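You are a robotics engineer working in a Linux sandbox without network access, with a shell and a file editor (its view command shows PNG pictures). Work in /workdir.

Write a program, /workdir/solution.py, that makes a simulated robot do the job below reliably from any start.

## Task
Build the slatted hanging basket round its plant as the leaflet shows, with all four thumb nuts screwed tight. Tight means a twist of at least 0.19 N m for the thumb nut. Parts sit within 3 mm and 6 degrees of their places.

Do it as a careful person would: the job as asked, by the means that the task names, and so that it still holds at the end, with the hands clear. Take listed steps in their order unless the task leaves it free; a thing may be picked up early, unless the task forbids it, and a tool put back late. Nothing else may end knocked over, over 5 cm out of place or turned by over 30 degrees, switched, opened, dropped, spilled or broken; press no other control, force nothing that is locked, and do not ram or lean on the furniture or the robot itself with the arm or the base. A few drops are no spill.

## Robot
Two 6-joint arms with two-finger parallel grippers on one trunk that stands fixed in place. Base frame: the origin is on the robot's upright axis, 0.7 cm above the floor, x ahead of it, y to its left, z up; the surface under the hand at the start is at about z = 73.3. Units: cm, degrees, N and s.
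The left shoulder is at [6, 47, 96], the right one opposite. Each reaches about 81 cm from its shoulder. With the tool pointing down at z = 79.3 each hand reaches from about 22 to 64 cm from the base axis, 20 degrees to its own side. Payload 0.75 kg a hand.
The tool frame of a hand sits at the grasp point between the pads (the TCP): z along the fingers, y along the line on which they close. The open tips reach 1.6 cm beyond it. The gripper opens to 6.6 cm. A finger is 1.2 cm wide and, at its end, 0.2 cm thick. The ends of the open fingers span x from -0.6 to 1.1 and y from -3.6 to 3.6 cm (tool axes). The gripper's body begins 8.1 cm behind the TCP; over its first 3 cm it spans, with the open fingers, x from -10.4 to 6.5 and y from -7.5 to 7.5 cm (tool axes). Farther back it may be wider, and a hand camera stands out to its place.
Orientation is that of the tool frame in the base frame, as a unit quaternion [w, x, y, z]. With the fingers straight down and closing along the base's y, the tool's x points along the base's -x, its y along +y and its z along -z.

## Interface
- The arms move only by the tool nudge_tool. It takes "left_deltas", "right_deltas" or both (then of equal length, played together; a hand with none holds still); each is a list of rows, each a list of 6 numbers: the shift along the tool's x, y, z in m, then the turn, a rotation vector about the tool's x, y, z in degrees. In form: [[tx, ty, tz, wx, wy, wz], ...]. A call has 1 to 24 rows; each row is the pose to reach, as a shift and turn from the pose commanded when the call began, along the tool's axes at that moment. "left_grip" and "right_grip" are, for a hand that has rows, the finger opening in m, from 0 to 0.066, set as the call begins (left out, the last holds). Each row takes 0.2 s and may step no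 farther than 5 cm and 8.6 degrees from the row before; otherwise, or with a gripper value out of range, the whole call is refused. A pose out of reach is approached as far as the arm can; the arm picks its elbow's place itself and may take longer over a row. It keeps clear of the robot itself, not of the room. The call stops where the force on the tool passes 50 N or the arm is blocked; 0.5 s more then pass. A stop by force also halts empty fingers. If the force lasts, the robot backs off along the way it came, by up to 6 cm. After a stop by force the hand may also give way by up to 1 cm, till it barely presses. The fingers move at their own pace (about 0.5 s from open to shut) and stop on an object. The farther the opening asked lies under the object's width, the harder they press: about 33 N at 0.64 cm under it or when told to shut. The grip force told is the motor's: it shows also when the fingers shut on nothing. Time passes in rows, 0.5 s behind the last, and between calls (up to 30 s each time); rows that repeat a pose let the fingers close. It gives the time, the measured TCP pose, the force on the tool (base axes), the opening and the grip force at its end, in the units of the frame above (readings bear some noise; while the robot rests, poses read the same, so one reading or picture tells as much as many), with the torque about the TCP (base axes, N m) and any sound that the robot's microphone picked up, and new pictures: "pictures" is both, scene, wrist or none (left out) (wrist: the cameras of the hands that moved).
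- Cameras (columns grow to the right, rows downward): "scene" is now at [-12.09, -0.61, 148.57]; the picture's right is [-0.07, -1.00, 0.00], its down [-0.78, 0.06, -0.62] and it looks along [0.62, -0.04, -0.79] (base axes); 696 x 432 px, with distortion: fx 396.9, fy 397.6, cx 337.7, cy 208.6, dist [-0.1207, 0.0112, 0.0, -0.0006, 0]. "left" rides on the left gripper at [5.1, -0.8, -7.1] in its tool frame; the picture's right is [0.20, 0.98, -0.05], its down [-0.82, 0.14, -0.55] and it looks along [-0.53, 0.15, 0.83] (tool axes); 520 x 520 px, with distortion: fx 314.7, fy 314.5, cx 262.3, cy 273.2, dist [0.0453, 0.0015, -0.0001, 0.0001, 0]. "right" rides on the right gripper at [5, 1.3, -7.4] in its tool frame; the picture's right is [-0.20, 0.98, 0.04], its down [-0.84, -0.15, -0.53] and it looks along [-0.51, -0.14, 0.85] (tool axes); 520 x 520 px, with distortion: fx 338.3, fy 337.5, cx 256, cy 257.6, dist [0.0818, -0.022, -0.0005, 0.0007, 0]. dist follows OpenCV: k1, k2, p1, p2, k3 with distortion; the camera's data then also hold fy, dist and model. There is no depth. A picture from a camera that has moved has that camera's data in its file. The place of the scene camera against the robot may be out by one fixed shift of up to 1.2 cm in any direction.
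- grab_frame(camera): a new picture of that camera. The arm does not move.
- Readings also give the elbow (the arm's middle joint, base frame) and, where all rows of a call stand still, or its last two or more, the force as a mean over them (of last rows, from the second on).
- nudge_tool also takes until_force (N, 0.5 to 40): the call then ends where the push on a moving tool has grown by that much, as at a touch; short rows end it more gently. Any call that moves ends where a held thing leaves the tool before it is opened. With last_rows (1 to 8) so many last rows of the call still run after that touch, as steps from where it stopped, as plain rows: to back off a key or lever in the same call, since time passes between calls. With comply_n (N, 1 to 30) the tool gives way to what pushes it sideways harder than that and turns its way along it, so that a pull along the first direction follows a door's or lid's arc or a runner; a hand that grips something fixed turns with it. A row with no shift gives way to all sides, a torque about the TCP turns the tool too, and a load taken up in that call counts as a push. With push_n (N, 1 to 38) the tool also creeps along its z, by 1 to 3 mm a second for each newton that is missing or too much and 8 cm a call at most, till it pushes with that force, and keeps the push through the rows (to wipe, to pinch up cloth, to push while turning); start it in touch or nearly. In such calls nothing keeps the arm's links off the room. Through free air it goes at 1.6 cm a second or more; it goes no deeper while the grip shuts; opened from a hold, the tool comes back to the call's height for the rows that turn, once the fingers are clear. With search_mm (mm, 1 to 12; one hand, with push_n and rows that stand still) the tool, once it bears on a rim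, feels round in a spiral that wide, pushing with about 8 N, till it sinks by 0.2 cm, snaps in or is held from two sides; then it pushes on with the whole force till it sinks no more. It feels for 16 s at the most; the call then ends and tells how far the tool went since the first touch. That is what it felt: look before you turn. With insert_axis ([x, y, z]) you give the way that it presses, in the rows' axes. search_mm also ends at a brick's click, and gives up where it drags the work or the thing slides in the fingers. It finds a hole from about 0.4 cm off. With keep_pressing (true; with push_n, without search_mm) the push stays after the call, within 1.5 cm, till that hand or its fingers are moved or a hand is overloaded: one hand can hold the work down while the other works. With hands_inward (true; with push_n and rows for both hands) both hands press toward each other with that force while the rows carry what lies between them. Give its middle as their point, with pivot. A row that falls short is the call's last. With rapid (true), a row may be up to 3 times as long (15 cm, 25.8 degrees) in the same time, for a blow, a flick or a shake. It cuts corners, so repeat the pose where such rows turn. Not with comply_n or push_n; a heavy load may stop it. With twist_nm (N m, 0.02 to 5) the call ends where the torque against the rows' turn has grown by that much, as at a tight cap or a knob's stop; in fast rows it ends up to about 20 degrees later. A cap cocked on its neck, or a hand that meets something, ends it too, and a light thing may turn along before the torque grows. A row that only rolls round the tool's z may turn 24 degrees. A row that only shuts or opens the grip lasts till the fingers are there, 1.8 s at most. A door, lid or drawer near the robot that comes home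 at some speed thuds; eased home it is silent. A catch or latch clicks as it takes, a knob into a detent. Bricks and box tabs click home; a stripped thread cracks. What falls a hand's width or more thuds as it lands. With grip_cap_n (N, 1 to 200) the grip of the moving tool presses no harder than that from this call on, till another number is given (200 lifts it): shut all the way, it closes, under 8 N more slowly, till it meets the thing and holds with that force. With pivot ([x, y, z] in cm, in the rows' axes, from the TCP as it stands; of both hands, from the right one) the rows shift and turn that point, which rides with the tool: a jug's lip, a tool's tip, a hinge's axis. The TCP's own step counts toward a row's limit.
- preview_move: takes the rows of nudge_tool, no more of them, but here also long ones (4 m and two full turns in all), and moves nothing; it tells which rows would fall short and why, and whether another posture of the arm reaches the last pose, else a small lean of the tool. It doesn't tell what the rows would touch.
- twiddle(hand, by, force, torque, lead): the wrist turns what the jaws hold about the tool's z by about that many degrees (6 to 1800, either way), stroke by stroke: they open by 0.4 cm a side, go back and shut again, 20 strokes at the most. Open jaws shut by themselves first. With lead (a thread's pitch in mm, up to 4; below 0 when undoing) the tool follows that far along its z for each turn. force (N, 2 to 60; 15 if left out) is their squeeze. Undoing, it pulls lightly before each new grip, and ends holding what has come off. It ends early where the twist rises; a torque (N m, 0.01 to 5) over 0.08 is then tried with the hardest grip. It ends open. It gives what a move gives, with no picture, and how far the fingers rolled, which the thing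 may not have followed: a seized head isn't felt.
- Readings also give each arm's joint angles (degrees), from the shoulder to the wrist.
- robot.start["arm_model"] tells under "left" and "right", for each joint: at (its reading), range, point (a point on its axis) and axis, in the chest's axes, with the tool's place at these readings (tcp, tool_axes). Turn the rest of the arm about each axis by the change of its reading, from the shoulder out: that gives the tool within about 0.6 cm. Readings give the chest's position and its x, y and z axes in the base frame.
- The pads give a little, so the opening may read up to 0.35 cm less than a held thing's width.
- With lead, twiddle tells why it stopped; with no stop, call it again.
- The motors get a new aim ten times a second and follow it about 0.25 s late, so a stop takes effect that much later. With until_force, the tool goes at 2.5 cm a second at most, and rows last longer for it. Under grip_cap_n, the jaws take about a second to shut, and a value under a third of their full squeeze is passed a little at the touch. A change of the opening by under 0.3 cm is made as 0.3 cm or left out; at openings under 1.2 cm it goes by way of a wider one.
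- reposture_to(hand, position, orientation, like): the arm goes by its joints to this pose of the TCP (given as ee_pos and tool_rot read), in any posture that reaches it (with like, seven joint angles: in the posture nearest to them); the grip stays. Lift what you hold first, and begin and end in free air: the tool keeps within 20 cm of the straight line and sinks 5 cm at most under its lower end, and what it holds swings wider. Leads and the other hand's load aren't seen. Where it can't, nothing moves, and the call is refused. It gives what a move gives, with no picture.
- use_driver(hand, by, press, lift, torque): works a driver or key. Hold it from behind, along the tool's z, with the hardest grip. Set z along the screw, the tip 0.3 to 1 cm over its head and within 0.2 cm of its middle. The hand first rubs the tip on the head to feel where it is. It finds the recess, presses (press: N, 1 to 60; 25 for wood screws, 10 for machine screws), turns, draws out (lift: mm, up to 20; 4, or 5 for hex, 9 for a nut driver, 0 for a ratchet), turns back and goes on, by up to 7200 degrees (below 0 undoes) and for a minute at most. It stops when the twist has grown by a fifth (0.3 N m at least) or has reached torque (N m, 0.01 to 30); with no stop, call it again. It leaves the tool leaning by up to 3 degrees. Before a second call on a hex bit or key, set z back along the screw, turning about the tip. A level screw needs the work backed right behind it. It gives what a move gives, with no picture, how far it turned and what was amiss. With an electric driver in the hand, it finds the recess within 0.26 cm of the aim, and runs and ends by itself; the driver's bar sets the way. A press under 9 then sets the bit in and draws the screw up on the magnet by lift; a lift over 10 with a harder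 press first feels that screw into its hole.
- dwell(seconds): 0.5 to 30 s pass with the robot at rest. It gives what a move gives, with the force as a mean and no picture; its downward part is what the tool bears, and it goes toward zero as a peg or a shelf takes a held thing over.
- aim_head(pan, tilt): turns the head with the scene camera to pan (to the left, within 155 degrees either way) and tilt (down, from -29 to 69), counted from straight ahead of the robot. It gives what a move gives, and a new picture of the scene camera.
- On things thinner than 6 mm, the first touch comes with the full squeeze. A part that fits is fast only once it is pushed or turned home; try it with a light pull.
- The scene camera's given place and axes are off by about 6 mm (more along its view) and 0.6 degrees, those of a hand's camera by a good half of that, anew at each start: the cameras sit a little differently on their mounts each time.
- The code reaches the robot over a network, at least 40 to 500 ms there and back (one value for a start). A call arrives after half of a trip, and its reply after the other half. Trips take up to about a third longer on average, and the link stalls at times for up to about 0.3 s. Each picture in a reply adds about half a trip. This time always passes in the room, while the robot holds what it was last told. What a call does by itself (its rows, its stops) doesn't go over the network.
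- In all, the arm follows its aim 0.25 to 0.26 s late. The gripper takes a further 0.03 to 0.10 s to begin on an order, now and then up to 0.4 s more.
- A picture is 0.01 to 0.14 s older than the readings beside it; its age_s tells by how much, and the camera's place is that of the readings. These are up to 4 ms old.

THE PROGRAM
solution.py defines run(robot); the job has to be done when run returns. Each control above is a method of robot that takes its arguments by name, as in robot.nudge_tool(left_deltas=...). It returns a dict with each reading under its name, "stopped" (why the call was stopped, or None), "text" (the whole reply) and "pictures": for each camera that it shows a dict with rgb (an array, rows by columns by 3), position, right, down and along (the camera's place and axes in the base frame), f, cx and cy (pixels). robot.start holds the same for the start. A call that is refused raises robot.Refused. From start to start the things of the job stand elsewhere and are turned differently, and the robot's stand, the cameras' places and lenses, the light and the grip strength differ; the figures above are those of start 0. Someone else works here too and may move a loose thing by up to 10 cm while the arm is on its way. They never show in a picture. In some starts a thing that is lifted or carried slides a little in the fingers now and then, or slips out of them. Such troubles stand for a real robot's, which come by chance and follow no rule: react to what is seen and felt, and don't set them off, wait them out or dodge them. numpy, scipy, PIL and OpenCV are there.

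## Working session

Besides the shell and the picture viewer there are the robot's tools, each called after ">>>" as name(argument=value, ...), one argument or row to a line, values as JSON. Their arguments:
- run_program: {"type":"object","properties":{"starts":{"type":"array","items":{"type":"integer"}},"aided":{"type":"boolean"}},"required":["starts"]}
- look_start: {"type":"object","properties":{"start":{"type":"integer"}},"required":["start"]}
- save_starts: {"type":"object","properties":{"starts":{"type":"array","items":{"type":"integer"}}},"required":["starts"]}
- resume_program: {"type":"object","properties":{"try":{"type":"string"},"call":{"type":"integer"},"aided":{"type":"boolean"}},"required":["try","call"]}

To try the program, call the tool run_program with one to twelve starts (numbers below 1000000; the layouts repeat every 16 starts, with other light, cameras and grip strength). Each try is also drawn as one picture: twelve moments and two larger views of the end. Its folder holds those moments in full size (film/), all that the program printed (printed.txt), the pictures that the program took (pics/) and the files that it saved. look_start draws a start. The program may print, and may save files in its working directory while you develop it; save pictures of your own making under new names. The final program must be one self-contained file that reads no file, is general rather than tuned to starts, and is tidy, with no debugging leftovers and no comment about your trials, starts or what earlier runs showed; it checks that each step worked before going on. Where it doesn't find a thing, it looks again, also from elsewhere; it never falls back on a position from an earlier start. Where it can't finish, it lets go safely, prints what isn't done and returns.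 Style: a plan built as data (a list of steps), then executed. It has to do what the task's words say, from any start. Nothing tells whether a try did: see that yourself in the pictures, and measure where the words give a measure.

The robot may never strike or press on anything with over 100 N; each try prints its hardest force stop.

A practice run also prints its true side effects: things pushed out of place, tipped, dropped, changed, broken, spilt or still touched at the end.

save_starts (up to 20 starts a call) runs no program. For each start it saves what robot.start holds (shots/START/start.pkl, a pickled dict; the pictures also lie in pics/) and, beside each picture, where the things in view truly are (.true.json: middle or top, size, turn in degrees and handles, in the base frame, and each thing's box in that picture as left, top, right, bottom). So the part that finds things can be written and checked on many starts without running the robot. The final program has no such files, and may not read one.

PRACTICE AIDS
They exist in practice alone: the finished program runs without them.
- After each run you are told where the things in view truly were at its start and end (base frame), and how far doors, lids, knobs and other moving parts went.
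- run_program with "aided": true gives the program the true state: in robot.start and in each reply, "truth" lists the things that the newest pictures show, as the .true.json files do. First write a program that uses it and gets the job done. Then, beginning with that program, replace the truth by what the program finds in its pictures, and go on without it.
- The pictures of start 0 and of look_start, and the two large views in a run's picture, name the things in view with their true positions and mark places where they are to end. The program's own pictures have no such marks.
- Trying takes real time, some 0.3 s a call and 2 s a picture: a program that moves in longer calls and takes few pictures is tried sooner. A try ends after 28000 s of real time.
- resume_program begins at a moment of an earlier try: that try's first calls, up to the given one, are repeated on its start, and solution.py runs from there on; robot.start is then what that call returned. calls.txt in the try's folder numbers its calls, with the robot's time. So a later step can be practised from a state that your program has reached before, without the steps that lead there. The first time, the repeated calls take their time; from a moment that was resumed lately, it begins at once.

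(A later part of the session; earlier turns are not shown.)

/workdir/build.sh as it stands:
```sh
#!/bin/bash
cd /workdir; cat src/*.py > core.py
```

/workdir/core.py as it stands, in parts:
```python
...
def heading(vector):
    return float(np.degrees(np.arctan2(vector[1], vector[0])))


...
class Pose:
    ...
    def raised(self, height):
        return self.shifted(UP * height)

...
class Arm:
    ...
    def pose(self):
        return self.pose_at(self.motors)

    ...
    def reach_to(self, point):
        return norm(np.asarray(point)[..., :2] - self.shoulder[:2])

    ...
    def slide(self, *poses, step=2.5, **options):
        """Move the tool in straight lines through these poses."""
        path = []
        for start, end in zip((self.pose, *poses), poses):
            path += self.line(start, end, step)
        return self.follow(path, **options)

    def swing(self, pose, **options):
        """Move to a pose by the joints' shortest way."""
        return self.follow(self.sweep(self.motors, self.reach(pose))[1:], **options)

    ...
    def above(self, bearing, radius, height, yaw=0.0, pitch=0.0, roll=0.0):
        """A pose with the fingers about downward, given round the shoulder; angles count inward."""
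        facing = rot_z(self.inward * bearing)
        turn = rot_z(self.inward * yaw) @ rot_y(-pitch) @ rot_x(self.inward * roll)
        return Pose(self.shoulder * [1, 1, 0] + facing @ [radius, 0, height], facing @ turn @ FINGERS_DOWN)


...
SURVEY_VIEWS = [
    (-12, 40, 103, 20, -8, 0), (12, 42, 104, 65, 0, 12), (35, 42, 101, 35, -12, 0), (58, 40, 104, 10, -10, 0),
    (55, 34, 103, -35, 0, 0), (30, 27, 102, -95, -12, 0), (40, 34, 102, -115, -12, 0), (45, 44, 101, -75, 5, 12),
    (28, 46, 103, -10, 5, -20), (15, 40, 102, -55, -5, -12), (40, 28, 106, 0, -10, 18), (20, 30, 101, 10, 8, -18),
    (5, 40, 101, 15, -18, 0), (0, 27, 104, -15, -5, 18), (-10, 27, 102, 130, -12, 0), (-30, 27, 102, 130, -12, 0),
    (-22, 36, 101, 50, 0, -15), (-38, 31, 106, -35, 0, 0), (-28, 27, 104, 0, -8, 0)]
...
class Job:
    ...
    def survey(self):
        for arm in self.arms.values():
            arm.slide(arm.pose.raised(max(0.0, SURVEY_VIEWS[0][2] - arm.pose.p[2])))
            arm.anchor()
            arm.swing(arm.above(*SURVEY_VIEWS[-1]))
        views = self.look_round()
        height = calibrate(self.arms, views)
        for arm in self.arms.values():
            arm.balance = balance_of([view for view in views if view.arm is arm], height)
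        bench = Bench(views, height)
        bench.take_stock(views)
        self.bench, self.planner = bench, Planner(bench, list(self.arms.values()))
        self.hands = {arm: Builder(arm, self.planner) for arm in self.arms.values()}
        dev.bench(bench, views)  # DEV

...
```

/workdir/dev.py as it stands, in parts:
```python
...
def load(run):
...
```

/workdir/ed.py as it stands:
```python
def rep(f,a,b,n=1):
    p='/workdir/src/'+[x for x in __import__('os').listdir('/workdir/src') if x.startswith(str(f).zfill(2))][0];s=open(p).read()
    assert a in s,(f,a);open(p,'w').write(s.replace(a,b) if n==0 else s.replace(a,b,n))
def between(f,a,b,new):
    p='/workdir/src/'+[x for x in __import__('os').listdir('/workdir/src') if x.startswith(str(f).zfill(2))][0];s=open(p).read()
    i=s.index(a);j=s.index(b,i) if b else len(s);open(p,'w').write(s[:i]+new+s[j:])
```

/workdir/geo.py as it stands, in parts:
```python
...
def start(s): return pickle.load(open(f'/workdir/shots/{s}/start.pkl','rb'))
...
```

```bash
cd /workdir && cat src/60_bench.py
```

```text
# ---------------------------------------------------------------- the table and what is on it

KIT = {"brown": 8, "white": 4, "strap": 2, "nut": 4}
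# The robot's own stand and the feet of its arms, as prisms.
STAND = [(0, 0, 20, 62, 0.1, 0, 84), (6, 47, 11, 9, 1, 0, 89), (6, -47, 11, 9, 1, 0, 89)]
FOREARM_RADIUS = 4.0
MAT = 20.0
ON_TABLE = (0.4, 0.4, 0.3, 0.4, 0.4, 2)     # spread of a part that a chart has shown
ROUND_ON_TABLE = (0.3, 0.3, 0.3, 0, 0, 0)
POT_ON_TABLE = (0.8, 0.8, 0.25, 2, 2, 0)


def fit_on_table(part, views, doubt=1.0):
    """Like fit_edges, for a part that lies on the table about where it is thought to."""
    amounts = np.array({"nut": ROUND_ON_TABLE, "plant": POT_ON_TABLE}.get(part.kind, ON_TABLE)) * doubt
    if part.kind == "nut" and part.tilt == 90:
        amounts[5] = 12 * doubt
    return fit_edges(part, views, spread_about(part.pose.inverse @ Pose(part.foot, rot_z(part.pose.yaw)), amounts))


def recognise(part, views):
    """Like fit_on_table, for a part that is given upright but may have fallen over."""
    fits = [fit_on_table(part, views)]
    for tilt in TOPPLED.get(part.kind, ()) if fits[0][1] < 0.85 else ():
        step = 360 if tilt == 180 or part.kind in SLATS else 30 if part.kind == "nut" else 180
        for yaw in range(0, 360, step):
            fallen, share = fit_on_table(part.lying(part.foot, part.pose.yaw + yaw, tilt), views, 1.4)
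            dev.margin(part, fits[0], (fallen, share))  # DEV
            if share > (0.65 if part.kind == "nut" else 0.55):
                fits.append((fallen, share))
    return best_fit(fits)


def best_fit(fits):
    """A nut on its head suits much of an upright one's outline, and an upright slat much of a fallen one's."""
    return max(fits, key=lambda fit: fit[1] + {0: 0, 180: 0.06}.get(fit[0].tilt, -0.05))


def views_onto(point, views, steep=0.5, most=8):
    """The views that show a point best."""
    good = [view for view in views if unit(point - view.pose.p)[2] < -steep and view.shows(view.project(point), 20)]
    return sorted(good, key=lambda view: norm(point - view.pose.p))[:most]


def morph(mask, operation, size):
    return cv2.morphologyEx(mask.astype(np.uint8), operation,
                            cv2.getStructuringElement(cv2.MORPH_ELLIPSE, (size, size))) > 0


class Bench:
    """What is known of the table: its extent, the tall things that stand on it, and the parts."""

    CELL = 0.3

    def __init__(self, views, height):
        self.height, self.parts, self.floor, self.site = height, [], None, None
        self.measured = False       # whether the floor has been measured from close by where it now stands
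        chart = self.chart(views, 0.0)
        paint = morph(cv2.blur(chart.like("table"), (5, 5)) > 0.55, cv2.MORPH_OPEN, 5)
        patches = ndimage.label(morph(paint, cv2.MORPH_DILATE, 9))[0]
        paint &= patches == np.bincount(patches[patches > 0]).argmax()
        hull = cv2.convexHull(cv2.findNonZero(paint.astype(np.uint8)))
        self.points, top = chart.points, cv2.fillConvexPoly(np.zeros(paint.shape, np.uint8), hull, 1) > 0
        covered = ndimage.label(morph(top & ~paint, cv2.MORPH_OPEN, 25))[0]
        at_the_back = covered[~np.pad(top, ((0, 8), (0, 0)))[8:]]
        tall = morph(np.isin(covered, at_the_back[at_the_back > 0]), cv2.MORPH_DILATE, 11)
        tall = morph(tall & ~paint, cv2.MORPH_OPEN, 11)
        self.from_tall = ndimage.distance_transform_edt(~tall) * self.CELL if tall.any() else np.full(top.shape, 99.0)
        self.from_edge = ndimage.distance_transform_edt(top) * self.CELL
        self.open = (self.from_edge > 0.9) & (self.from_tall > 1)
        self.from_mat = self._from_mat((chart.like("strap") - 1.2 * paint + 0.1) * self.open)

    def chart(self, views, height, hiding=()):
        return Chart(views, [49, 0, self.height + height], (40, 112), self.CELL, 0.45, hiding)

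    def _from_mat(self, evidence):
        """Each place's distance from the edge of the square mat, below zero on the mat."""
        around = np.stack(np.meshgrid(*[np.arange(-52, 53) * self.CELL] * 2, [0], indexing="ij"), -1)[:, :, 0]
        fits = []
        for yaw in range(0, 90, 2):
            square = np.abs(around @ rot_z(yaw)).max(-1) < MAT / 2
            score = cv2.filter2D(evidence, -1, square.astype(float))
            fits.append((score.max(), yaw, score.argmax()))
        _, yaw, index = max(fits)
        return np.abs((self.points - self.points.reshape(-1, 3)[index]) @ rot_z(yaw)).max(-1) - MAT / 2

    def look_up(self, layer, points):
        index = np.round((points[..., :2] - self.points[0, 0, :2]) / self.CELL).astype(int)
        return layer[index[..., 0].clip(0, layer.shape[0] - 1), index[..., 1].clip(0, layer.shape[1] - 1)]

    def loose(self, *kinds):
        return [part for part in self.parts
                if not part.built and part is not self.floor and (part.kind in kinds or not kinds)]

    def built_at(self, kind, seat):
        """The part that has been put into a seat, if there is one."""
        return next((part for part in self.parts
                     if part.built and part.kind == kind and norm(part.pose.p - self.floor.at(seat.p)) < 0.5), None)

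    def fit_basket(self, views, spread):
        """Like fit_edges, for the floor with its rods and the slats and straps on them."""
        floor, built = self.floor, [part for part in self.parts if part.built]
        edges = [model_edges("floor"), model_edges("rods")]
        for part in built:
            if part.kind not in ("plant", "nut"):
                seat, own = floor.pose.inverse @ part.pose, model_edges(part.kind)[::2]
                own = own[np.hypot(np.abs(own[:, 0, 0]) - ROD, own[:, 0, 1]) > 0.7] @ seat.R.T
                own[:, 0] += seat.p / floor.scale
                edges.append(own)
        return fit_edges(floor, views, spread, self.edges_in_sight(floor, np.vstack(edges), views))

    def edges_in_sight(self, part, edges, views, without=None):
        room = Room(self, [self.floor, *(other for other in self.parts if other.built and other is not without)])
        return [edges[~room.hides(part.at(edges[:, 0]), view.pose.p)] for view in views]

    def move_basket(self, pose):
        """Note a new pose of the floor, with all that is built on it."""
        change = pose @ self.floor.pose.inverse
        for part in self.parts:
            if part.built:
                part.pose = change @ part.pose
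        self.floor.pose = pose

    def find_basket(self, views):
        """See that the basket stands where it did; else look for it round its plant."""
        def fitted(pose):
            self.move_basket(pose)
            near = views_onto(pose(UP * 5), views, 0.35, 3)
            return self.fit_basket(near, (0.9, 0.9, 0.3, 0.6, 0.6, 4, 0)) if near else (replace(self.floor), 0.0)

        last = self.floor.pose
        fits = [fitted(last)]
        if fits[0][1] < 0.6:
            places = self.points[::3, ::3][norm(self.points[::3, ::3] - last.p) < 18]
            plant = find_plant(views, places + UP * self.floor.size[2], self.floor.scale)
            for turn in range(-90, 91, 10) if plant else ():
                fits.append(fitted(Pose([*plant.pose.p[:2], last.p[2]], rot_z(last.yaw + turn))))
        floor, share = max(fits, key=lambda fit: fit[1])
        dev.log("find basket", len(fits), share, floor.pose.p - last.p, floor.pose.yaw - last.yaw)  # DEV
        moved = share > 0.45 and norm(floor.pose(CORNERS) - last(CORNERS)).max() > 0.9
        self.move_basket(floor.pose if moved else last)
        self.measured &= not moved

    def take_stock(self, views):
        """Find anew the floor, with what is built on it, and all loose parts."""
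        self.parts = [part for part in self.parts if part.built]
        if self.parts:
            self.find_basket(views)
        else:
            self.measured = False
            found = self.chart(views, SIZE["floor"][2]).match("floor", 1.0, self.open)
            if not found:
                raise Setback("the basket's floor is nowhere to be seen")
            floor = found[0][1]
            self.floor = fit_edges(floor, views_onto(floor.pose.p, views), (0.5, 0.5, 0.4, 1, 1, 2, 0.04))[0]
        self.parts.append(self.floor)
        scale, allowed = self.floor.scale, self.open & ~self._under(self.floor)
        if not any(part.kind == "plant" for part in self.parts):
            plant = find_plant(views, self.points[::3, ::3][allowed[::3, ::3]], scale)
            if plant:
                self.parts.append(fit_on_table(plant, views_onto(plant.at(UP * 4), views, 0.3))[0])
                allowed &= norm((self.points - self.parts[-1].pose.p)[..., :2]) > 3
        hiding = [part for part in self.parts if part is not self.floor]
        raised, flat = self.chart(views, 1.3, hiding), self.chart(views, 0.3, hiding)
        flat.seen &= self.from_mat > 0          # the mat is as dark as the straps
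        for kind, count in KIT.items():
            count -= sum(part.kind == kind for part in self.parts)
            chart, found = flat if kind == "strap" else raised, []
            for score, part in chart.match(kind, scale, allowed, 0.3)[:count and count + 3]:
                part.pose.p[2] = self.height
                fit = fit_on_table if kind == "nut" else recognise      # how a nut lies shows only from close by
                part, share = fit(part, views_onto(part.pose.p, views, most=4))
                found += [(score + 2 * share, part)] * (share > 0.35 and score + share > 0.85)
            for _, part in sorted(found, key=lambda one: -one[0])[:count]:
                self.parts.append(part)
                allowed &= ~self._under(part)

    def _under(self, part):
        return np.all(np.abs((self.points - part.foot) @ rot_z(part.pose.yaw))[..., :2] < part.size[:2] / 2 + 0.3, -1)


class Room:
    """The free space among some parts, the tall things on the table and the robot's stand."""

    def __init__(self, bench, parts):
        self.bench = bench
        frames = [Pose()] * len(STAND) + [part.pose for part in parts for _ in PRISMS[part.kind]]
        sizes = np.vstack(STAND + [np.array(PRISMS[part.kind]) * part.scale for part in parts])
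        self.axes = np.array([frame.R for frame in frames])
        self.middles = np.array([frame([*size[:2], size[5:].mean()]) for frame, size in zip(frames, sizes)])
        self.halves, self.radii = np.c_[sizes[:, 2:4], (sizes[:, 6] - sizes[:, 5]) / 2], sizes[:, 4]

    def _gaps(self, points, which=slice(None)):
        beyond = np.abs((points - self.middles[which, None]) @ self.axes[which]) - self.halves[which, None]
        aside = norm(np.maximum(beyond[..., :2], 0)) - self.radii[which, None]
        return np.where((aside > 0) & (beyond[..., 2] > 0), np.hypot(aside, beyond[..., 2]),
                        np.maximum(aside, beyond[..., 2]))

    def gaps(self, points, enough=6.0):
        """How far each point is from the nearest thing; the table's top doesn't count."""
        middle = (points.min(0) + points.max(0)) / 2
        near = self._gaps(middle[None])[:, 0] < norm(points - middle).max() + enough
        tall = np.maximum(self.bench.look_up(self.bench.from_tall, points), points[:, 2] - self.bench.height - 32)
        return np.minimum(self._gaps(points, near).min(0, initial=enough), tall)

    def hides(self, points, eye):
        """Which of these points are hidden from an eye."""
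        start, ray = (points - self.middles[:, None]) @ self.axes, unit(eye - points) @ self.axes + 1e-9
        halves = (self.halves + np.outer(self.radii, [0.8, 0.8, 0]) - 0.03)[:, None]
        entry, leave = np.sort([(-halves - start) / ray, (halves - start) / ray], 0)
        return ((entry.max(-1) < leave.min(-1)) & (leave.min(-1) > 0)).any(0)

    def around(self, arm, motors, opening, load=None):
        """The least gap between the arm, with its load if one is given, and anything else."""
        tool = arm.pose_at(motors)
        fingers = tool(np.vstack([finger_points(round(opening, 1), side) for side in (-1, 1)]))
        body = tool(arm.body)
        gap = min(self.gaps(fingers).min(), self.gaps(body).min() - 0.3, body[:, 2].min() - self.bench.height - 0.3,
                  self.gaps(arm.forearm(motors), 10).min() - FOREARM_RADIUS)
        return gap if load is None else min(gap, self.gaps(tool(load)).min())

    def strain(self, arm, pose, grasp, lift=2.5, least=0.35):
        """How awkward it is to take or leave a part at this pose; infinite if it can't be done."""
        tool = pose @ grasp.tool
        stations = []
        for station in (tool, tool.raised(lift), tool @ Pose([0, 0, -grasp.approach])):
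            stations.append(arm.solve(station, margin=3))
            if stations[-1] is None:
                return np.inf
        gap = np.inf
        for motors in stations:
            gap = min(gap, self.around(arm, motors, grasp.opening))
            if gap < least:
                return np.inf
        elbow, wrist = np.min(stations, 0)[[2, 4]]
        return 2 * ramp(gap, 1.5, 0.3) + ramp(stations[0][1], 64, 68) + ramp(elbow, 50, 26) + 1.5 * ramp(wrist, 30, 12)

    def route(self, arm, goal, opening, load=None):
        """Motor angles along a clear way to a pose, as low as the things in between allow."""
        start, end, best, least = arm.pose, arm.reach(goal), None, 0.6
        ends = np.array([self.around(arm, motors, opening, load) for motors in (arm.motors, end)])
        tips = np.vstack([finger_points(round(opening, 1), -1), finger_points(round(opening, 1), 1)]
                         + ([] if load is None else [load]))
        lowest = min(start(tips)[:, 2].min() - 0.3, goal(tips)[:, 2].min() - 0.3, self.bench.height + 2.5)
        heights = (0, 7, 12, 16.5, 20, 23.5, 27)
        if norm((goal.p - start.p)[:2]) > 16:
            heights = heights[4 if load is None else 1:]
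        for backing, cross, height in itertools.product((0, 6, 12), (arm.sweep, arm.level_sweep), heights):
            stops = [self.lifted(arm, pose @ Pose([0, 0, -backing]), tips, height) for pose in (start, goal)]
            if not all(stops):
                continue
            path = (arm.way(arm.motors, stops[0]) + cross(arm.reach(stops[0]), arm.reach(stops[1]))
                    + arm.way(arm.reach(stops[1]), goal))
            lack = 0.0
            for before, after in zip([arm.motors] + path, path):
                for motors in ((before + after) / 2, after):
                    tool = arm.pose_at(motors)
                    wanted = min(1.8, *(ends - 0.2 + 0.1 * norm(tool.p - [start.p, goal.p])))
                    lack = max(lack, wanted - self.around(arm, motors, opening, load), lowest - tool(tips)[:, 2].min())
                if lack >= least:
                    break
            if lack < least:
                best, least = path, lack
            if least <= 0:
                break
        if best is None:
            raise Setback(f"there is no clear way for the {arm.side} arm")
        return best

    def lifted(self, arm, pose, tips=((0, 0, 0),), height=0.0):
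        """The pose lifted until these tool points are so high over the table, drawn in as far as reach demands."""
        pose = pose.raised(max(0.0, self.bench.height + height - pose(tips)[:, 2].min()))
        inward = unit((arm.shoulder - pose.p) * [1, 1, 0])
        poses = (pose.shifted(inward * pull) for pull in range(0, 16, 2))
        return next((pose for pose in poses if arm.solve(pose) is not None), None)
```

```bash
cd /workdir && cat src/80_hand.py src/85_build.py
```

```text
# ---------------------------------------------------------------- handling parts

POT_GRIP, FULL_GRIP = 8, 200            # N
# How far a part may sit off its expected place in the fingers: shifts and turns in the tool's axes.
IN_HAND = np.array([0.2, 0.12, 0.2, 1.0, 2.0, 1.0])


class Hand:
    """What one arm can do with parts: look at them, take them, carry them and set them down."""

    def __init__(self, arm, planner):
        self.arm, self.planner, self.bench = arm, planner, planner.bench
        self.part = self.grasp = self.hold = None       # what it holds, how, and its pose in the tool frame

    def travel(self, goal, grip=None, look=False):
        """Go to a pose along a clear way. The fingers close on the way, but open only once they are there."""
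        arm = self.arm
        load = replace(self.part, pose=self.hold).skin() if self.part else None
        path = self.planner.room(self.part).route(arm, goal, arm.gap, load)
        if grip is None or grip < arm.gap + 0.2:
            return arm.follow(path, hold=2, grip=grip, look=look)
        arm.follow(path)
        return arm.rest(2, grip=grip, look=look)

    def viewpoint(self, point, turn, distance=13.0, aside=0.0):
        """A free pose of the tool, turned about like this, from which its camera sees a point."""
        room = self.planner.room(self.part)
        load = replace(self.part, pose=self.hold).skin() if self.part else None
        opening = self.arm.gap if self.part else WIDE_OPEN
        outward = unit((point - self.arm.shoulder) * [1, 1, 0])
        options = itertools.product((0, -3, 3, -6, 6, 10), (0, 2, 4, 6, 9, -3), (0, 8, 16, -8, -16, -28), (0, -25, 25))
        for farther, pull, tilt, yaw in sorted(options, key=lambda option: np.abs(option) @ [1, 1, 0.33, 0.2]):
            leaning = from_rotvec(np.cross(outward, UP) * tilt) @ rot_z(yaw) @ turn
            pose = Pose(point - leaning @ [-3, aside, distance + farther] - outward * pull, leaning)
            motors = self.arm.solve(pose, margin=2)
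            if motors is not None and room.around(self.arm, motors, opening, load) > 1.5:
                return pose
        raise Setback(f"the {self.arm.side} hand finds no place to look from")

    def inspect(self, part, turn):
        """Look at a part on the table from close by and measure where it is."""
        top = part.foot + UP * part.size[2]
        distance = 17 if part.kind in ("floor", "plant") else 13
        view = self.travel(self.viewpoint((part.foot + top) / 2, turn, distance), grip=WIDE_OPEN, look=True)
        fits, foot, yaw = [fit_on_table(part, [view])], part.foot, part.pose.yaw
        if part.kind != "plant":
            if fits[0][1] < 0.65:
                chart = Chart([view], top, (12, 12), 0.2, 0.3)
                for _, found in chart.match(part.kind, part.scale, norm(chart.points - top) < 1.8, 0.3)[:1]:
                    foot, yaw = found.foot, yaw + (part.kind != "nut") * wrap(found.pose.yaw - yaw, 180)
            fits.append(recognise(part.lying(np.r_[foot[:2], self.bench.height], yaw, 0), [view]))
        self._accept(part, *best_fit(fits), view)

    @staticmethod
    def _accept(part, measured, share, view):
        dev.fit("look", part, measured, share, view)  # DEV
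        if share < 0.5:
            raise Setback(f"{NAMES[part.kind]} doesn't look as expected")
        part.pose = Pose(measured.pose.p, rot_z(measured.pose.yaw)) if part.kind == "floor" else measured.pose
        part.view = view

    def take(self, part, grasp):
        """Pick a part up from the table. Tells whether it did: it doesn't if the part lies another way than planned."""
        arm, planned = self.arm, part.pose
        self.planner.misses.append(planned @ grasp.tool)
        self.inspect(part, (planned @ grasp.tool).R)
        if norm(to_rotvec(planned.R.T @ part.pose.R)) > 15:
            return False
        back = Pose([0, 0, -grasp.approach])
        path = self.planner.room_for(part).route(arm, part.pose @ grasp.tool @ back, grasp.opening)
        view = arm.follow(path, hold=2, grip=grasp.opening, look=True)
        self._accept(part, *fit_on_table(part, [part.view, view, view], 0.5), view)
        tool = part.pose @ grasp.tool
        fine = 0.06 if part.kind == "nut" else 0.15
        arm.settle(tool @ back, 0.15, slack=0.4, tries=3)
        arm.slide(tool @ Pose([0, 0, -0.3]), step=0.8, hold=1)
        if norm(arm.pose.p - tool.p) > 0.9:
            raise Setback(f"the fingers met something on their way to {NAMES[part.kind]}")
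        arm.settle(tool, fine, slack=0.1, tries=4)
        dev.log("at grasp", (tool.inverse @ arm.pose).p, arm.force)  # DEV
        slip = arm.pose.inverse @ tool
        self.grasp, self.hold = grasp, Pose(slip.p * [1, 0, 1], rot_y(to_rotvec(slip.R)[1])) @ grasp.tool.inverse
        arm.rest(2, grip=0, grip_cap_n=POT_GRIP if part.kind == "plant" else FULL_GRIP)
        dev.log("gap", arm.gap, grasp.width)  # DEV
        self.check_grip(part)
        self.part = part
        self.planner.misses.pop()
        part.view = arm.slide(arm.pose.raised(2.5), step=1.0, hold=1, look=True)
        return True

    def check_grip(self, part):
        if not max(0.94 * self.grasp.width - 0.35, SHUT) < self.arm.gap < self.grasp.width + 0.35:
            raise Setback(f"the fingers don't hold {NAMES[part.kind]} as they should")

    def measure_hold(self, views, amounts=IN_HAND):
        """Measure how the part sits in the fingers, and blank it out of these views."""
        self.check_grip(self.part)
        views = [view.in_tool_frame() for view in views]
        amounts = amounts * ([1, 1, 1, 1, 1, 0] if self.part.kind == "nut" else 1)
        held, share = replace(self.part, pose=self.hold), 0.0
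        for widening in (1, 3):
            spread = spread_about(self.hold.inverse @ Pose(UP * 0.7), amounts * widening)
            fit = fit_edges(replace(held, pose=self.hold), views, spread)
            if fit[1] > share + 0.06:
                held, share = fit
        dev.fit("hold", replace(held, pose=self.hold), held, share, views[-1])  # DEV
        if share < 0.5:
            raise Setback(f"{NAMES[self.part.kind]} has slid in the fingers")
        self.hold = held.pose
        for view in views:
            view.blank(held.skin())

    def lower(self, pose, depth):
        """Let the tool down to this pose, and on by up to depth, until the load bears. Returns how far above it is."""
        arm = self.arm
        arm.slide(pose.raised(0.3), step=0.8, hold=1, learn=False)
        for height in np.arange(0, -depth, -0.25):
            arm.slide(pose.raised(height), hold=1, learn=False)
            dev.log("lower", height, arm.pose.p - pose.p, arm.force)  # DEV
            if arm.pose.p[2] - pose.p[2] > height + (0.3 if arm.force[2] > 3 else 0.9):
                break
        arm.press(np.zeros(3))
        return arm.pose.p[2] - pose.p[2]

    def release(self):
        self.part = None
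        self.arm.rest(2, grip=self.grasp.opening, grip_cap_n=FULL_GRIP)

    def back_off(self):
        self.arm.follow(self.arm.way(self.arm.motors, self.arm.pose @ Pose([0, 0, -self.grasp.approach])))

    def give_up(self):
        """Draw back from whatever the hand was doing, and lay down the loose part that it may still hold."""
        arm = self.arm
        if self.grasp and arm.gap < self.grasp.opening - 0.3 and (not self.part or arm.gap <= SHUT):
            arm.press(np.zeros(3))
            self.release()
        arm.follow(arm.way(arm.motors, self.planner.room().lifted(arm, arm.pose.raised(3))), learn=False)
        arm.anchor()
        if self.part:
            room = self.planner.room(self.part)
            self.put_down(next(spot for spot in self.planner.free_spots(self.part, [arm], self.part.tilt)
                               if room.strain(arm, spot, self.grasp, least=0.7) < np.inf))

    def put_down(self, spot):
        """Set the held part on the table."""
        part, laid, tool = self.part, replace(self.part, pose=spot), spot @ self.grasp.tool
        tool = tool.raised(laid.foot[2] - replace(part, pose=tool @ self.hold).foot[2])
        self.travel(tool.raised(2.2))
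        if self.arm.gap <= SHUT:
            raise Setback(f"{NAMES[part.kind]} has slipped out of the fingers")
        self.lower(tool, 0.8)
        foot = np.r_[replace(part, pose=self.arm.pose @ self.hold).foot[:2], laid.foot[2]]
        part.pose = part.lying(foot, spot.yaw, laid.tilt).pose
        self.release()
        self.back_off()


# ---------------------------------------------------------------- building

# Twists in N m: the sign that a nut has come down, tight, tight with a margin, and the most that is tried for.
SEATED, TIGHT, ENOUGH, SNUG = 0.13, 0.19, 0.21, 0.25
# Sideways shifts and turns with which one try after another is aimed at a hole.
TRIES = [(0, 0, 0), (0, 0, 0), (0.1, 0, 0), (-0.1, 0, 0), (0, 0.07, 0.6), (0, -0.07, -0.6), (0, 0.1, 0), (0, -0.1, 0)]
NUT_ON_ROD = (0.07, 0.07, 0.4, 0, 0, 0, 0)     # spread of a nut about its seat


def proven(twists):
    """The twist that these readings vouch for: the mean of the highest, less the wrist's friction and their noise."""
    counts = np.arange(len(twists)) + 1
    return np.max((np.cumsum(np.sort(twists)[::-1]) - 0.07) / counts) - 0.02


class Builder(Hand):
    """The hand that builds parts into the basket."""

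    def measure_floor(self):
        """Measure from several sides how the floor stands."""
        floor = self.bench.floor
        facing = heading(floor.pose.p - self.arm.shoulder)
        turns = [rot_z(facing + yaw) @ FINGERS_DOWN for yaw in (0, -50, 50)]
        views = []
        if not any(part.built for part in self.bench.parts):
            self.inspect(floor, turns.pop(0))
            views.append(floor.view)
        views += [self.view_basket(turn) for turn in turns]
        measured, share = self.bench.fit_basket(views, (0.3, 0.3, 0.2, 0.7, 0.7, 1.2, 0))
        dev.basket(self.bench, floor.pose, measured, share, views)  # DEV
        if share < 0.55:
            raise Setback("the basket's floor isn't where it was")
        self.bench.move_basket(measured.pose)
        self.bench.site, self.bench.measured = measured.pose, True

    def view_basket(self, turn):
        return self.travel(self.viewpoint(self.bench.floor.at(UP * ROD_TOP), turn, 11), grip=WIDE_OPEN, look=True)

    def measure_basket(self, views, pivot=None):
        """Find where the basket has slid to since it was last measured, or how far it has turned about a pivot."""
        bench, floor, site = self.bench, self.bench.floor, self.bench.site
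        top = Pose(UP * ROD_TOP * floor.scale)
        middle = [*floor.pose(top.p)[:2], site(top.p)[2]]
        last = Pose(middle, rot_z(floor.pose.yaw - site.yaw) @ site.R) @ top.inverse
        guesses = [(last, 0.25), (last, 0.7)]
        if pivot is not None:
            guesses += [(Pose(pivot, rot_z(-turn)) @ last.shifted(-pivot), 0.5) for turn in range(6, 100, 6)]
        measured, share = replace(floor, pose=last), 0.0
        for count, (guess, drift) in enumerate(guesses):
            if count < 2 or share < 0.62:
                bench.move_basket(guess)
                fit = bench.fit_basket(views, spread_about(top, (drift, drift, 0.1, 0.3, 0.3, 5 * drift)))
                if fit[1] > share + 0.05:
                    measured, share = fit
        bench.move_basket(measured.pose if share >= 0.5 else last)
        dev.basket(bench, last, measured, share, views)  # DEV
        if share < 0.5:
            raise Setback("the basket isn't where it was")

    def over(self, seat, height):
        """The tool's pose that has the held part so high above its seat."""
        return self.bench.floor.pose @ seat.raised(height) @ self.hold.inverse

    def clear_of_rods(self, tool):
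        return tool.raised(max(2.5, self.bench.floor.at(UP * ROD_TOP)[2] + 3 - tool.p[2]))

    def line_up(self, seat, height):
        """Bring the held part above its seat, measuring both on the way."""
        tool, floor = self.over(seat, height), self.bench.floor
        aside = np.sign(tool.inverse(floor.pose.p)[1]) * 2.5
        views = [self.travel(self.viewpoint(floor.at(UP * ROD_TOP), tool.R, 11, aside), look=True),
                 self.travel(tool, look=True)]
        self.measure_hold(views)
        self.measure_basket(views)

    def set_plant(self, seat, drop):
        """Stand the pot in its ring."""
        arm, ring = self.arm, (RING_TOP - SIZE["floor"][2]) * self.part.scale
        self.measure_hold([self.part.view])
        self.travel(self.over(seat, 13))
        for x, y, _ in TRIES:
            view = arm.slide(self.over(seat, ring + 1.2), step=1.5, hold=2, look=True)
            self.measure_hold([view])
            aimed = seat.shifted([2 * x, 2 * y, 0])
            arm.slide(self.over(aimed, ring + 0.4), step=0.5, hold=1)
            arm.settle(self.over(aimed, ring + 0.4), 0.06, [self.hold.p], slack=0.25, tries=6)
            if self.lower(self.over(aimed, 0), 0.6) < 0.6:
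                self.commit(seat)
                self.release()
                return self.back_off()
        raise Setback("the pot doesn't go into its ring")

    def thread(self, seat, drop):
        """Slide a slat or a strap down over its two rods."""
        arm, top = self.arm, ROD_TOP * self.part.scale - seat.p[2]
        self.measure_hold([self.part.view])
        for x, y, yaw in TRIES:
            self.line_up(seat, top + 2.2)
            ahead = -np.sign(self.hold.R[0, 0])
            if self._enter(seat @ Pose([x, y * ahead, 0], rot_z(yaw)), top):
                self.commit(seat)
                arm.slide(self.over(seat, min(drop + 0.15, top - 0.9)), step=0.8, hold=1, learn=False, until_force=25)
                dev.log("down", drop, self.arm.pose.p - self.over(seat, drop + 0.15).p, self.arm.force)  # DEV
                self.release()
                return arm.slide(self.clear_of_rods(arm.pose), step=1.5)
            arm.slide(arm.pose.raised(2.5), step=0.8, learn=False)
        raise Setback(f"{NAMES[self.part.kind]} doesn't go over its rods")

    def _enter(self, seat, top):
        """Lower the held part onto the rods' ends. Tells whether both went into its holes."""
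        arm, before = self.arm, self.hold
        holes = self.hold(np.array([[-ROD, 0, 0], [ROD, 0, 0]]) * self.part.scale)
        arm.slide(self.over(seat, top + 0.45), step=0.6, hold=1)
        arm.settle(self.over(seat, top + 0.35), 0.045, holes)
        dev.log("settled", (arm.pose(holes) - self.over(seat, top + 0.35)(holes)).ravel())  # DEV
        for depth in (0.3, 0.9):
            tool = self.over(seat, top - depth)
            view = arm.slide(tool, step=0.35, hold=1, learn=False, look=depth > 0.5)
            dev.log("depth", depth, (arm.pose(holes) - tool(holes)).ravel(), arm.force)  # DEV
            if arm.pose.p[2] - tool.p[2] + arm.force[2] / 40 > 0.55:
                return False
        self.measure_hold([view])
        return abs(to_rotvec(before.R.T @ self.hold.R)[1]) < 2.8

    def commit(self, seat):
        """From here on the held part belongs to the basket, and is not to be carried off again."""
        self.part.pose, self.part.built = self.bench.floor.pose @ seat, True
        self.part = None

    def check_seat(self, part):
        """See that a part sits in its seat; free it if it hangs on its rods."""
        for _ in range(3):
            measured = self.measure_built(part)
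            if self.sits(measured, part):
                return
            if part.kind != "plant":
                self.unwedge(measured, part.pose)
        raise Setback(f"{NAMES[part.kind]} doesn't sit in its seat")

    @staticmethod
    def sits(measured, part):
        return np.abs(measured.skin() - part.skin())[:, 2].max() < 0.55

    def measure_built(self, part):
        """A built-in part as it is seen, from several sides unless it plainly sits in its seat."""
        middle, views, turn = part.pose(UP * part.size[2] / 2), [], self.arm.pose.R

        def fit(height):
            guess = replace(part, pose=part.pose.raised(height))
            edges = self.bench.edges_in_sight(guess, model_edges(part.kind), views, part)
            return fit_edges(guess, views, (0.06, 0.06, 0.4, 0.5, 2, 0.4, 0), edges)

        for yaw in (0, -45, 45):
            views.append(self.travel(self.viewpoint(middle, turn, 16), grip=WIDE_OPEN, look=True))
            self.measure_basket(views)
            measured, share = fit(0)
            dev.fit("seat", part, measured, share, views[-1])  # DEV
            if share > 0.55 and self.sits(measured, part):
                return measured
            turn = rot_z(heading(middle - self.arm.shoulder) + yaw) @ FINGERS_DOWN
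        heights = np.arange(0, self.bench.floor.at(UP * ROD_TOP)[2] - part.pose.p[2], 0.7)
        measured, share = max(map(fit, heights), key=lambda found: found[1])
        dev.fit("hangs", part, measured, share, views[-1])  # DEV
        if share < 0.5:
            raise Setback(f"{NAMES[part.kind]} isn't to be seen in its seat")
        return measured

    def unwedge(self, part, seat):
        """Bring one end of a part that hangs askew on its rods level with the other, so that it slides on."""
        arm, ways = self.arm, self.planner.takes(self.arm, part, [grasp for grasp in part.grasps if grasp.builds])
        if not ways:
            raise Setback(f"{NAMES[part.kind]} hangs on its rods where the hand can't get at it")
        self.grasp = ways[0][1]
        tool, other_end = part.pose @ self.grasp.tool, self.grasp.tool.p * [-1.4, 0, 0]
        self.travel(self.clear_of_rods(tool).raised(6), grip=self.grasp.opening)
        arm.slide(tool.raised(2), step=1.2, hold=1)
        arm.settle(tool.raised(2), 0.15, slack=0.4, tries=3)
        arm.slide(tool, step=0.8, hold=1)
        arm.settle(tool, 0.08, tries=4)
        arm.rest(2, grip=0)
        self.check_grip(part)
        level = seat.raised(part.pose(other_end)[2] - seat(other_end)[2])
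        arm.slide(level @ self.grasp.tool, step=0.3, hold=1, learn=False)
        dev.log("levelled", arm.pose.p - (level @ self.grasp.tool).p, arm.force)  # DEV
        self.release()
        arm.slide(self.clear_of_rods(arm.pose), step=1.5)

    def turning_range(self, tool):
        """The widest run of the last joint's angles in which the hand stays clear of the plant and the leaflet."""
        room = Room(self.bench, [part for part in self.bench.parts if part.kind == "plant"])
        motors = self.arm.reach(Pose(tool.p, self.along_rods(tool.p)))
        angles = np.arange(-160, 161, 8)
        runs = ndimage.label([room.around(self.arm, np.r_[motors[:5], angle], 3.5) > 0.2 for angle in angles])[0]
        if np.bincount(runs, runs > 0).max() < 8:
            raise Setback("there is no room to turn a nut")
        return angles[runs == np.bincount(runs, runs > 0).argmax()][[0, -1]]

    def along_rods(self, place, angle=0.0):
        """The turn of a tool at this place that points down the rods, with its last joint at this angle."""
        floor = self.bench.floor.pose
        turn = floor.R @ rot_z(heading(place - self.arm.shoulder) - floor.yaw) @ FINGERS_DOWN
        return turn @ rot_z(angle - self.arm.reach(Pose(place, turn))[5])

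    def start_nut(self, seat, top):
        """Set the held nut on its rod and give it its first turn."""
        arm, floor, tool = self.arm, self.bench.floor, self.over(seat, 0)
        self.measure_hold([self.part.view])
        first, last = self.turning_range(tool)
        seat = seat @ Pose(R=rot_z(-heading(tool.R.T @ self.along_rods(tool.p, max(first, -135))[:, 0])))
        for x, y, _ in TRIES:
            self.line_up(seat, top + 2.2)
            aimed = seat.shifted([x, y, 0])
            arm.slide(self.over(aimed, top + 0.45), step=0.6, hold=1)
            arm.settle(self.over(aimed, top + 0.35), 0.045, [self.hold.p])
            arm.slide(self.over(aimed, top - 0.7), step=0.3, hold=1, learn=False)
            dev.log("pressed", arm.pose.p - self.over(seat, top).p, arm.force, first, last)  # DEV
            off = floor.pose.inverse(arm.pose(self.hold.p)) - seat.p
            if off[2] < top - 0.28 and norm(off[:2]) < 0.3:
                self.commit(seat)
                arm.press(-4 * UP)
                arm.roll(last)
                arm.press(np.zeros(3))
                return arm.rest(2, grip=self.grasp.width + 1)
            arm.slide(arm.pose.raised(2.5), step=0.8, learn=False)
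        raise Setback("a nut doesn't go onto its rod")

    def tighten(self, nut):
        """Turn a nut that is on its rod, stroke by stroke, until the wrist feels it tight. Returns the twist."""
        arm, opening, grip = self.arm, nut.size[1] + 1, UP * (HUB_TOP + 0.25 + FINGERTIP)
        self.grasp = replace(nut.grasps[0], opening=opening)
        first, last = self.turning_range(nut.pose @ Pose(grip))
        if norm(arm.pose.p - nut.pose(grip)) > 1.5:
            turn = self.along_rods(nut.pose(grip), (first + last) / 2)
            views = [self.view_basket(turn), self.travel(Pose(nut.pose(grip + 3 * UP), turn), grip=opening, look=True)]
            self.measure_basket(views)
            if fit_edges(nut, views, NUT_ON_ROD)[1] < 0.45:
                nut.built = False
                raise Setback("a nut has come off its rod")
            arm.settle(Pose(nut.pose(grip + 2 * UP), turn), 0.1, tries=4)
            arm.slide(Pose(nut.pose(grip), turn), step=0.6, hold=1)
        for _ in range(int(6500 / (last - first))):
            height = self.measure_nut(nut, arm.rest(2, grip=opening, look=True))
            pulls = sum(twist > SEATED for twist in nut.twists)
            if proven(nut.twists) >= ENOUGH or pulls > 15:
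                break
            arm.settle(Pose(nut.pose(grip), self.along_rods(nut.pose(grip), arm.motors[5])), 0.12, tries=4)
            arm.roll(first)
            if max(nut.twists[-3:]) > SEATED:
                self.stroke(nut, np.linspace(first, first + 40, 6), min(21 + pulls, 30), 0.16)
            else:
                self.stroke(nut, np.arange(first, last + 1, 16 if height < 0.17 else 40), 16, 0.06, until=SEATED)
        arm.rest(2, grip=opening)
        arm.slide(arm.pose.raised(3.5), step=1.0)
        dev.log("TIGHT", proven(nut.twists), height)  # DEV
        if proven(nut.twists) < TIGHT or height > 0.5:
            raise Setback("a nut doesn't come tight on its strap")
        return proven(nut.twists)

    def stroke(self, nut, angles, weight, slant, until=np.inf):
        """Grip a nut and turn it through these angles of the last joint, until it is snug or the fingers slip.

        Meanwhile the hand weighs on the basket, down and a little inward, so that it doesn't turn along.
        """
        arm, floor = self.arm, self.bench.floor
        arm.rest(2, grip=0)
        self.check_grip(nut)
        before, inward, twist = arm.pose.p, unit((floor.pose.p - arm.pose.p) * [1, 1, 0]), 0.0
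        felt = len(nut.twists)  # DEV
        arm.press((slant * inward - UP) * weight)
        for angle in angles[1:]:
            arm.roll(angle)
            slipped = twist - arm.twist > SEATED or norm(arm.pose.p - before) > 0.75
            twist = arm.twist
            nut.twists += (twist,)
            if slipped or twist > until or proven(nut.twists) >= SNUG:
                break
        dev.log("stroke", np.array(nut.twists[felt:]), arm.force, arm.pose.p - before)  # DEV
        arm.press(np.zeros(3))
        self.bench.move_basket(floor.pose.shifted((arm.pose.p - before) * [1, 1, 0]))

    def measure_nut(self, nut, view):
        """Measure the basket, and how high a nut on its rod still stands above its seat."""
        self.measure_basket([view], nut.pose.p)
        measured, share = fit_edges(nut, [view], NUT_ON_ROD)
        dev.fit("nut", nut, measured, share, view)  # DEV
        if share < 0.45:
            raise Setback("a nut isn't on its rod")
        return measured.pose.p[2] - nut.pose.p[2]
```

```bash
cd /workdir && ls runs/036_start150 runs/036_start150/* | head -40; cat runs/036_start150/printed.txt | head -30; cat lj.py rp.py; cat devlog.py | head -80
```

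```text
runs/036_start150/film.png
runs/036_start150/log.txt
runs/036_start150/printed.txt
runs/036_start150/rec.pkl
runs/036_start150/solution.py

runs/036_start150:
film
film.png
log.txt
pics
printed.txt
rec.pkl
solution.py

runs/036_start150/film:
00_0s.png
01_0s.png
02_0s.png
03_0s.png
04_0s.png
05_0s.png
06_0s.png
07_0s.png
08_0s.png
09_0s.png
10_0s.png
11_0s.png

runs/036_start150/pics:
000_left.json
000_left.png
000_right.json
000_right.png
000_scene.json
000_scene.png
Setback: a pose is out of the left arm's reach.
Setback: a pose is out of the left arm's reach.
Setback: a pose is out of the left arm's reach.
Setback: a pose is out of the left arm's reach.
Setback: a pose is out of the left arm's reach.
Could not look over the table: a pose is out of the left arm's reach.
"""load a run's job checkpoint and its views"""
from cv import *; from mont import mont
def job(run,ck=None):
    cks=sorted(int(f.split('/ck')[-1][:-4]) for f in glob.glob(f'/workdir/runs/{run}/ck*.pkl'))
    ck=max(c for c in cks if ck is None or c<=ck)
    return pickle.load(open(f'/workdir/runs/{run}/ck{ck}.pkl','rb'))[1]
_L={}
def calls(run):
    if run not in _L: _L[run]=dev.load('/workdir/runs/'+run)
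    return _L[run]
def view(run,J,n,first=0):
    o=calls(run)[n-first][2];c=list(o['pictures'])[0];a=J.arms[c];a.read(o);return View(dev.withrgb(o)['pictures'][c],a)
"""replay a run from a checkpoint: rp.go(run, ck, stop) -> job"""
from lj import *
import core,devlog
def go(run,ck,stop=None,steps=1):
    k,J=pickle.load(open(f'/workdir/runs/{run}/ck{ck}.pkl','rb'))
    R=dev.Replay('/workdir/runs/'+run,stop);R.n=ck;J.robot=R
    for a in J.arms.values(): a.robot=R
    try:
        for title,action,args in core.PLAN[k:k+steps]: action(J,*args)
    except (dev.End,core.Setback) as e: print('END',repr(e),R.n)
    return J
import numpy as np, cv2, os, time
np.set_printoptions(precision=2,suppress=True,linewidth=220)
robot=None;T0=time.time();ON=True
def n(): return robot.n if robot else 0
def log(*a):
    if ON: print(f'[{n()}]',*[round(float(x),2) if isinstance(x,(float,np.floating)) else x for x in a])
def draw(v,part=None,pts=(),m=None):
    from core import model_edges
    im=v.rgb[...,::-1].copy()
    if part is not None:
        m=model_edges(part.kind) if m is None else m;X=part.at(m[:,0]);f=np.einsum('nkj,nj->nk',m[:,2:]@part.pose.R.T,v.pose.p-X)>0;k=np.where(f.all(1),(m[:,2]*m[:,3]).sum(1)<.9,f.any(1))
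        for p in v.project(X[k]):
            x,y=np.round(p).astype(int)
            if 0<=x<519 and 0<=y<519: im[y:y+2,x:x+1]=(255,255,0) if v.clear[y,x] else (0,0,255)
    for p in pts: cv2.drawMarker(im,tuple(np.round(v.project(p)).astype(int).clip(-999,999).tolist()),(0,0,255),0,9,1)
    return im
def save(tag,im):
    if robot: os.makedirs('d',exist_ok=True);cv2.imwrite(f'd/{n():04d}_{tag}.jpg',im)
def fit(tag,old,new,share,view):
    from core import to_rotvec
    d=old.pose.inverse@new.pose;log(tag,old.kind,'share',share,d.p,to_rotvec(d.R),*(['z',new.pose.p[2]] if tag=='look' else []));save(tag,draw(view,new))
def basket(B,old,new,share,views):
    from core import to_rotvec,UP,ROD_TOP,Pose,model_edges
    t=Pose(UP*ROD_TOP*new.scale);d=(old@t).inverse@new.pose@t;log('basket',share,d.p,to_rotvec(d.R))
    ims=[draw(v,new,m=m) for v,m in zip(views[-2:],B.edges_in_sight(new,np.vstack([model_edges('floor'),model_edges('rods')]),views[-2:]))]
    for k,im in enumerate(ims): save(f'basket{k}',im)
    return ims
def bench(B,v):
    from t5 import plot
    log('bench',B.height,B.floor.scale,''.join(p.kind[0] for p in B.parts));v and save('bench',plot(B,v))
RESUME=None;LAST=99;LOG=None
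def log(*a):
    if ON: print(f'[{n()}]',*[round(float(x),2) if isinstance(x,(float,np.floating)) else x for x in a],file=LOG)
def begin(r):
    global robot,LOG
    from dev import Rec
    robot=Rec(r);LOG=open('log.txt','w',buffering=1)
    if RESUME: robot.start=__import__('pickle').load(open('/workdir/shots/0/start.pkl','rb'))
    return robot
def step(job,k,title):
    import pickle
    global RESUME
    if RESUME:
        first,old=pickle.load(open(f'/workdir/runs/{RESUME[0]}/ck{RESUME[1]}.pkl','rb'))
        if k<first: return job,True
        job=old;robot.n=RESUME[1];job.robot=robot;RESUME=None;job.planner.__dict__.setdefault('misses',[])
        for a in job.arms.values(): a.robot=robot;a.read(robot.last)
    if k>=LAST: return job,True
    log('=== STEP',k,title,'t',robot.last['clock'],'real',round(time.time()-T0))
    if k: pickle.dump((k,job),open(f'ck{robot.n}.pkl','wb'))
    return job,False
def trouble(e):
    import traceback
    log('!!! SETBACK',repr(e))
    if type(e).__name__!='Setback': traceback.print_exc(file=LOG)

def margin(part,up,fallen):
    if fallen[1]>max(up[1]-.06,.6): log('margin',part.kind,part.pose.p[:2],up[1],fallen[1],fallen[0].tilt)
```

```bash
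cd /workdir && cat > t40.py <<'EOF'
import pickle,glob,numpy as np
np.set_printoptions(precision=1,suppress=True,linewidth=200)
rows=[]
for f in sorted(glob.glob('shots/*/start.pkl')):
    s=pickle.load(open(f,'rb'))
    for side in('left','right'):
        rows.append(np.r_[s[side+'_ee_pos'],s[side+'_joint angles']])
rows=np.array(rows)
print(len(rows));print(rows[::2].min(0));print(rows[::2].max(0));print(rows[1::2].min(0));print(rows[1::2].max(0))
EOF
python t40.py
```

```text
112
[26.9  0.7 95.4 15.  -5.7  0.  41.5 -0.1 78.5 14.9]
[ 42.3  37.2 109.8  62.4  44.5   0.  106.3   0.1 106.7  62.3]
[ 26.3 -60.9  95.7 -22.5  -2.2   0.   31.6  -0.1  75.1 -22.5]
[ 45.4  -0.1 109.8  61.9  47.5   0.  103.5   0.2 101.5  61.9]
```

```bash
cd /workdir && python - <<'EOF'
from ed import *
rep(90,"""            arm.slide(arm.pose.raised(max(0.0, SURVEY_VIEWS[0][2] - arm.pose.p[2])))
""","""            bearing = arm.inward * heading(arm.pose.p - arm.shoulder)
            arm.swing(arm.above(bearing, min(arm.reach_to(arm.pose.p), 42), 104, -bearing))
""")
EOF
./build.sh; cat t5.py | head -40; ls runs | tr '\n' ' '; ls runs/036_start131
```

```text
from cv import *; import time; from mont import mont
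def plot(B,v):
    im=(B.chart(v,0).colour[...,::-1]*150).clip(0,255).astype(np.uint8).copy()
    for m,c in ((B.from_edge>0,(255,255,0)),(B.from_tall==0,(0,0,255)),(B.from_mat<0,(255,0,255))): cv2.drawContours(im,cv2.findContours(m.astype(np.uint8),0,1)[0],-1,c,1)
    for p in B.parts:
        for q in ((p.skin()-B.points[0,0])/B.CELL).round().astype(int): im[q[0]%im.shape[0],q[1]%im.shape[1]]={'brown':(255,0,0),'white':(0,0,0),'strap':(0,255,255),'nut':(0,0,255)}.get(p.kind,(0,255,0))
    return im[::-1,::-1][:,90:]
if __name__=='__main__':
  out=[]
  for k in RUNS:
    a,z,v,e,sc,T=get(k);s=T[2]['size'][0]/15;t0=time.time()
    B=Bench(v,z);B.take_stock(v)
    print(k,round(B.floor.scale/s,3),*[p.kind[0]+('' if p.kind=='nut' else '%.1f'%min(norm(p.pose.p[:2]-t['centre'][:2]) for t in T if p.kind.replace('plant','potted') in t['name'])) for p in B.parts],'%.0fs'%(time.time()-t0))
    al=B.open&(np.abs(B.floor.pose.inverse(B.points)[...,:2]).max(-1)>7.8*s)&(norm((B.points-B.parts[1].pose.p)[...,:2])>3);ch={h:B.chart(v,h,B.parts[1:2]) for h in(.3,1.3)}
    print('     ',*[f"{kd} {np.array([m[0] for m in ch[.3 if kd=='strap' else 1.3].match(kd,s,al,.1)][n-1:n+1])}" for kd,n in KIT.items()])
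    out.append(plot(B,v));pickle.dump((a,B),open(f'cache/bench{k}.pkl','wb'))
  mont(out,'tmp/m.jpg',3,scale=.75)
002_start1 003_start0 005_start0 006_start5 009_start19 010_start19 011_start19 012_start19 012_start22 013_start19 013_start22 014_start19 014_start22 015_start22 016_start22 017_start22 018_start22 019_start22 020_start22 021_start22 022_start0 023_start64 023_start65 023_start66 023_start68 023_start71 023_start72 023_start73 023_start74 023_start75 023_start76 023_start77 023_start79 024_start0 024_start13 024_start9 025_start0 026_start0 027_start9 028_start9 029_start74 030_start101 030_start102 030_start110 030_start80 030_start82 030_start83 030_start85 030_start86 030_start87 030_start91 030_start94 030_start99 031_start86 032_start99 033_start85 033_start86 034_start112 034_start113 034_start116 034_start117 034_start120 034_start121 034_start122 034_start124 034_start125 034_start127 034_start131 034_start85 036_start112 036_start120 036_start121 036_start122 036_start131 036_start144 036_start146 036_start150 036_start151 036_start155 036_start158 036_start85 calls.txt
ck105.pkl
ck133.pkl
ck173.pkl
ck216.pkl
ck241.pkl
ck270.pkl
ck312.pkl
ck47.pkl
ck52.pkl
ck77.pkl
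d
film
film.png
log.txt
pics
printed.txt
rec.pkl
solution.py
```

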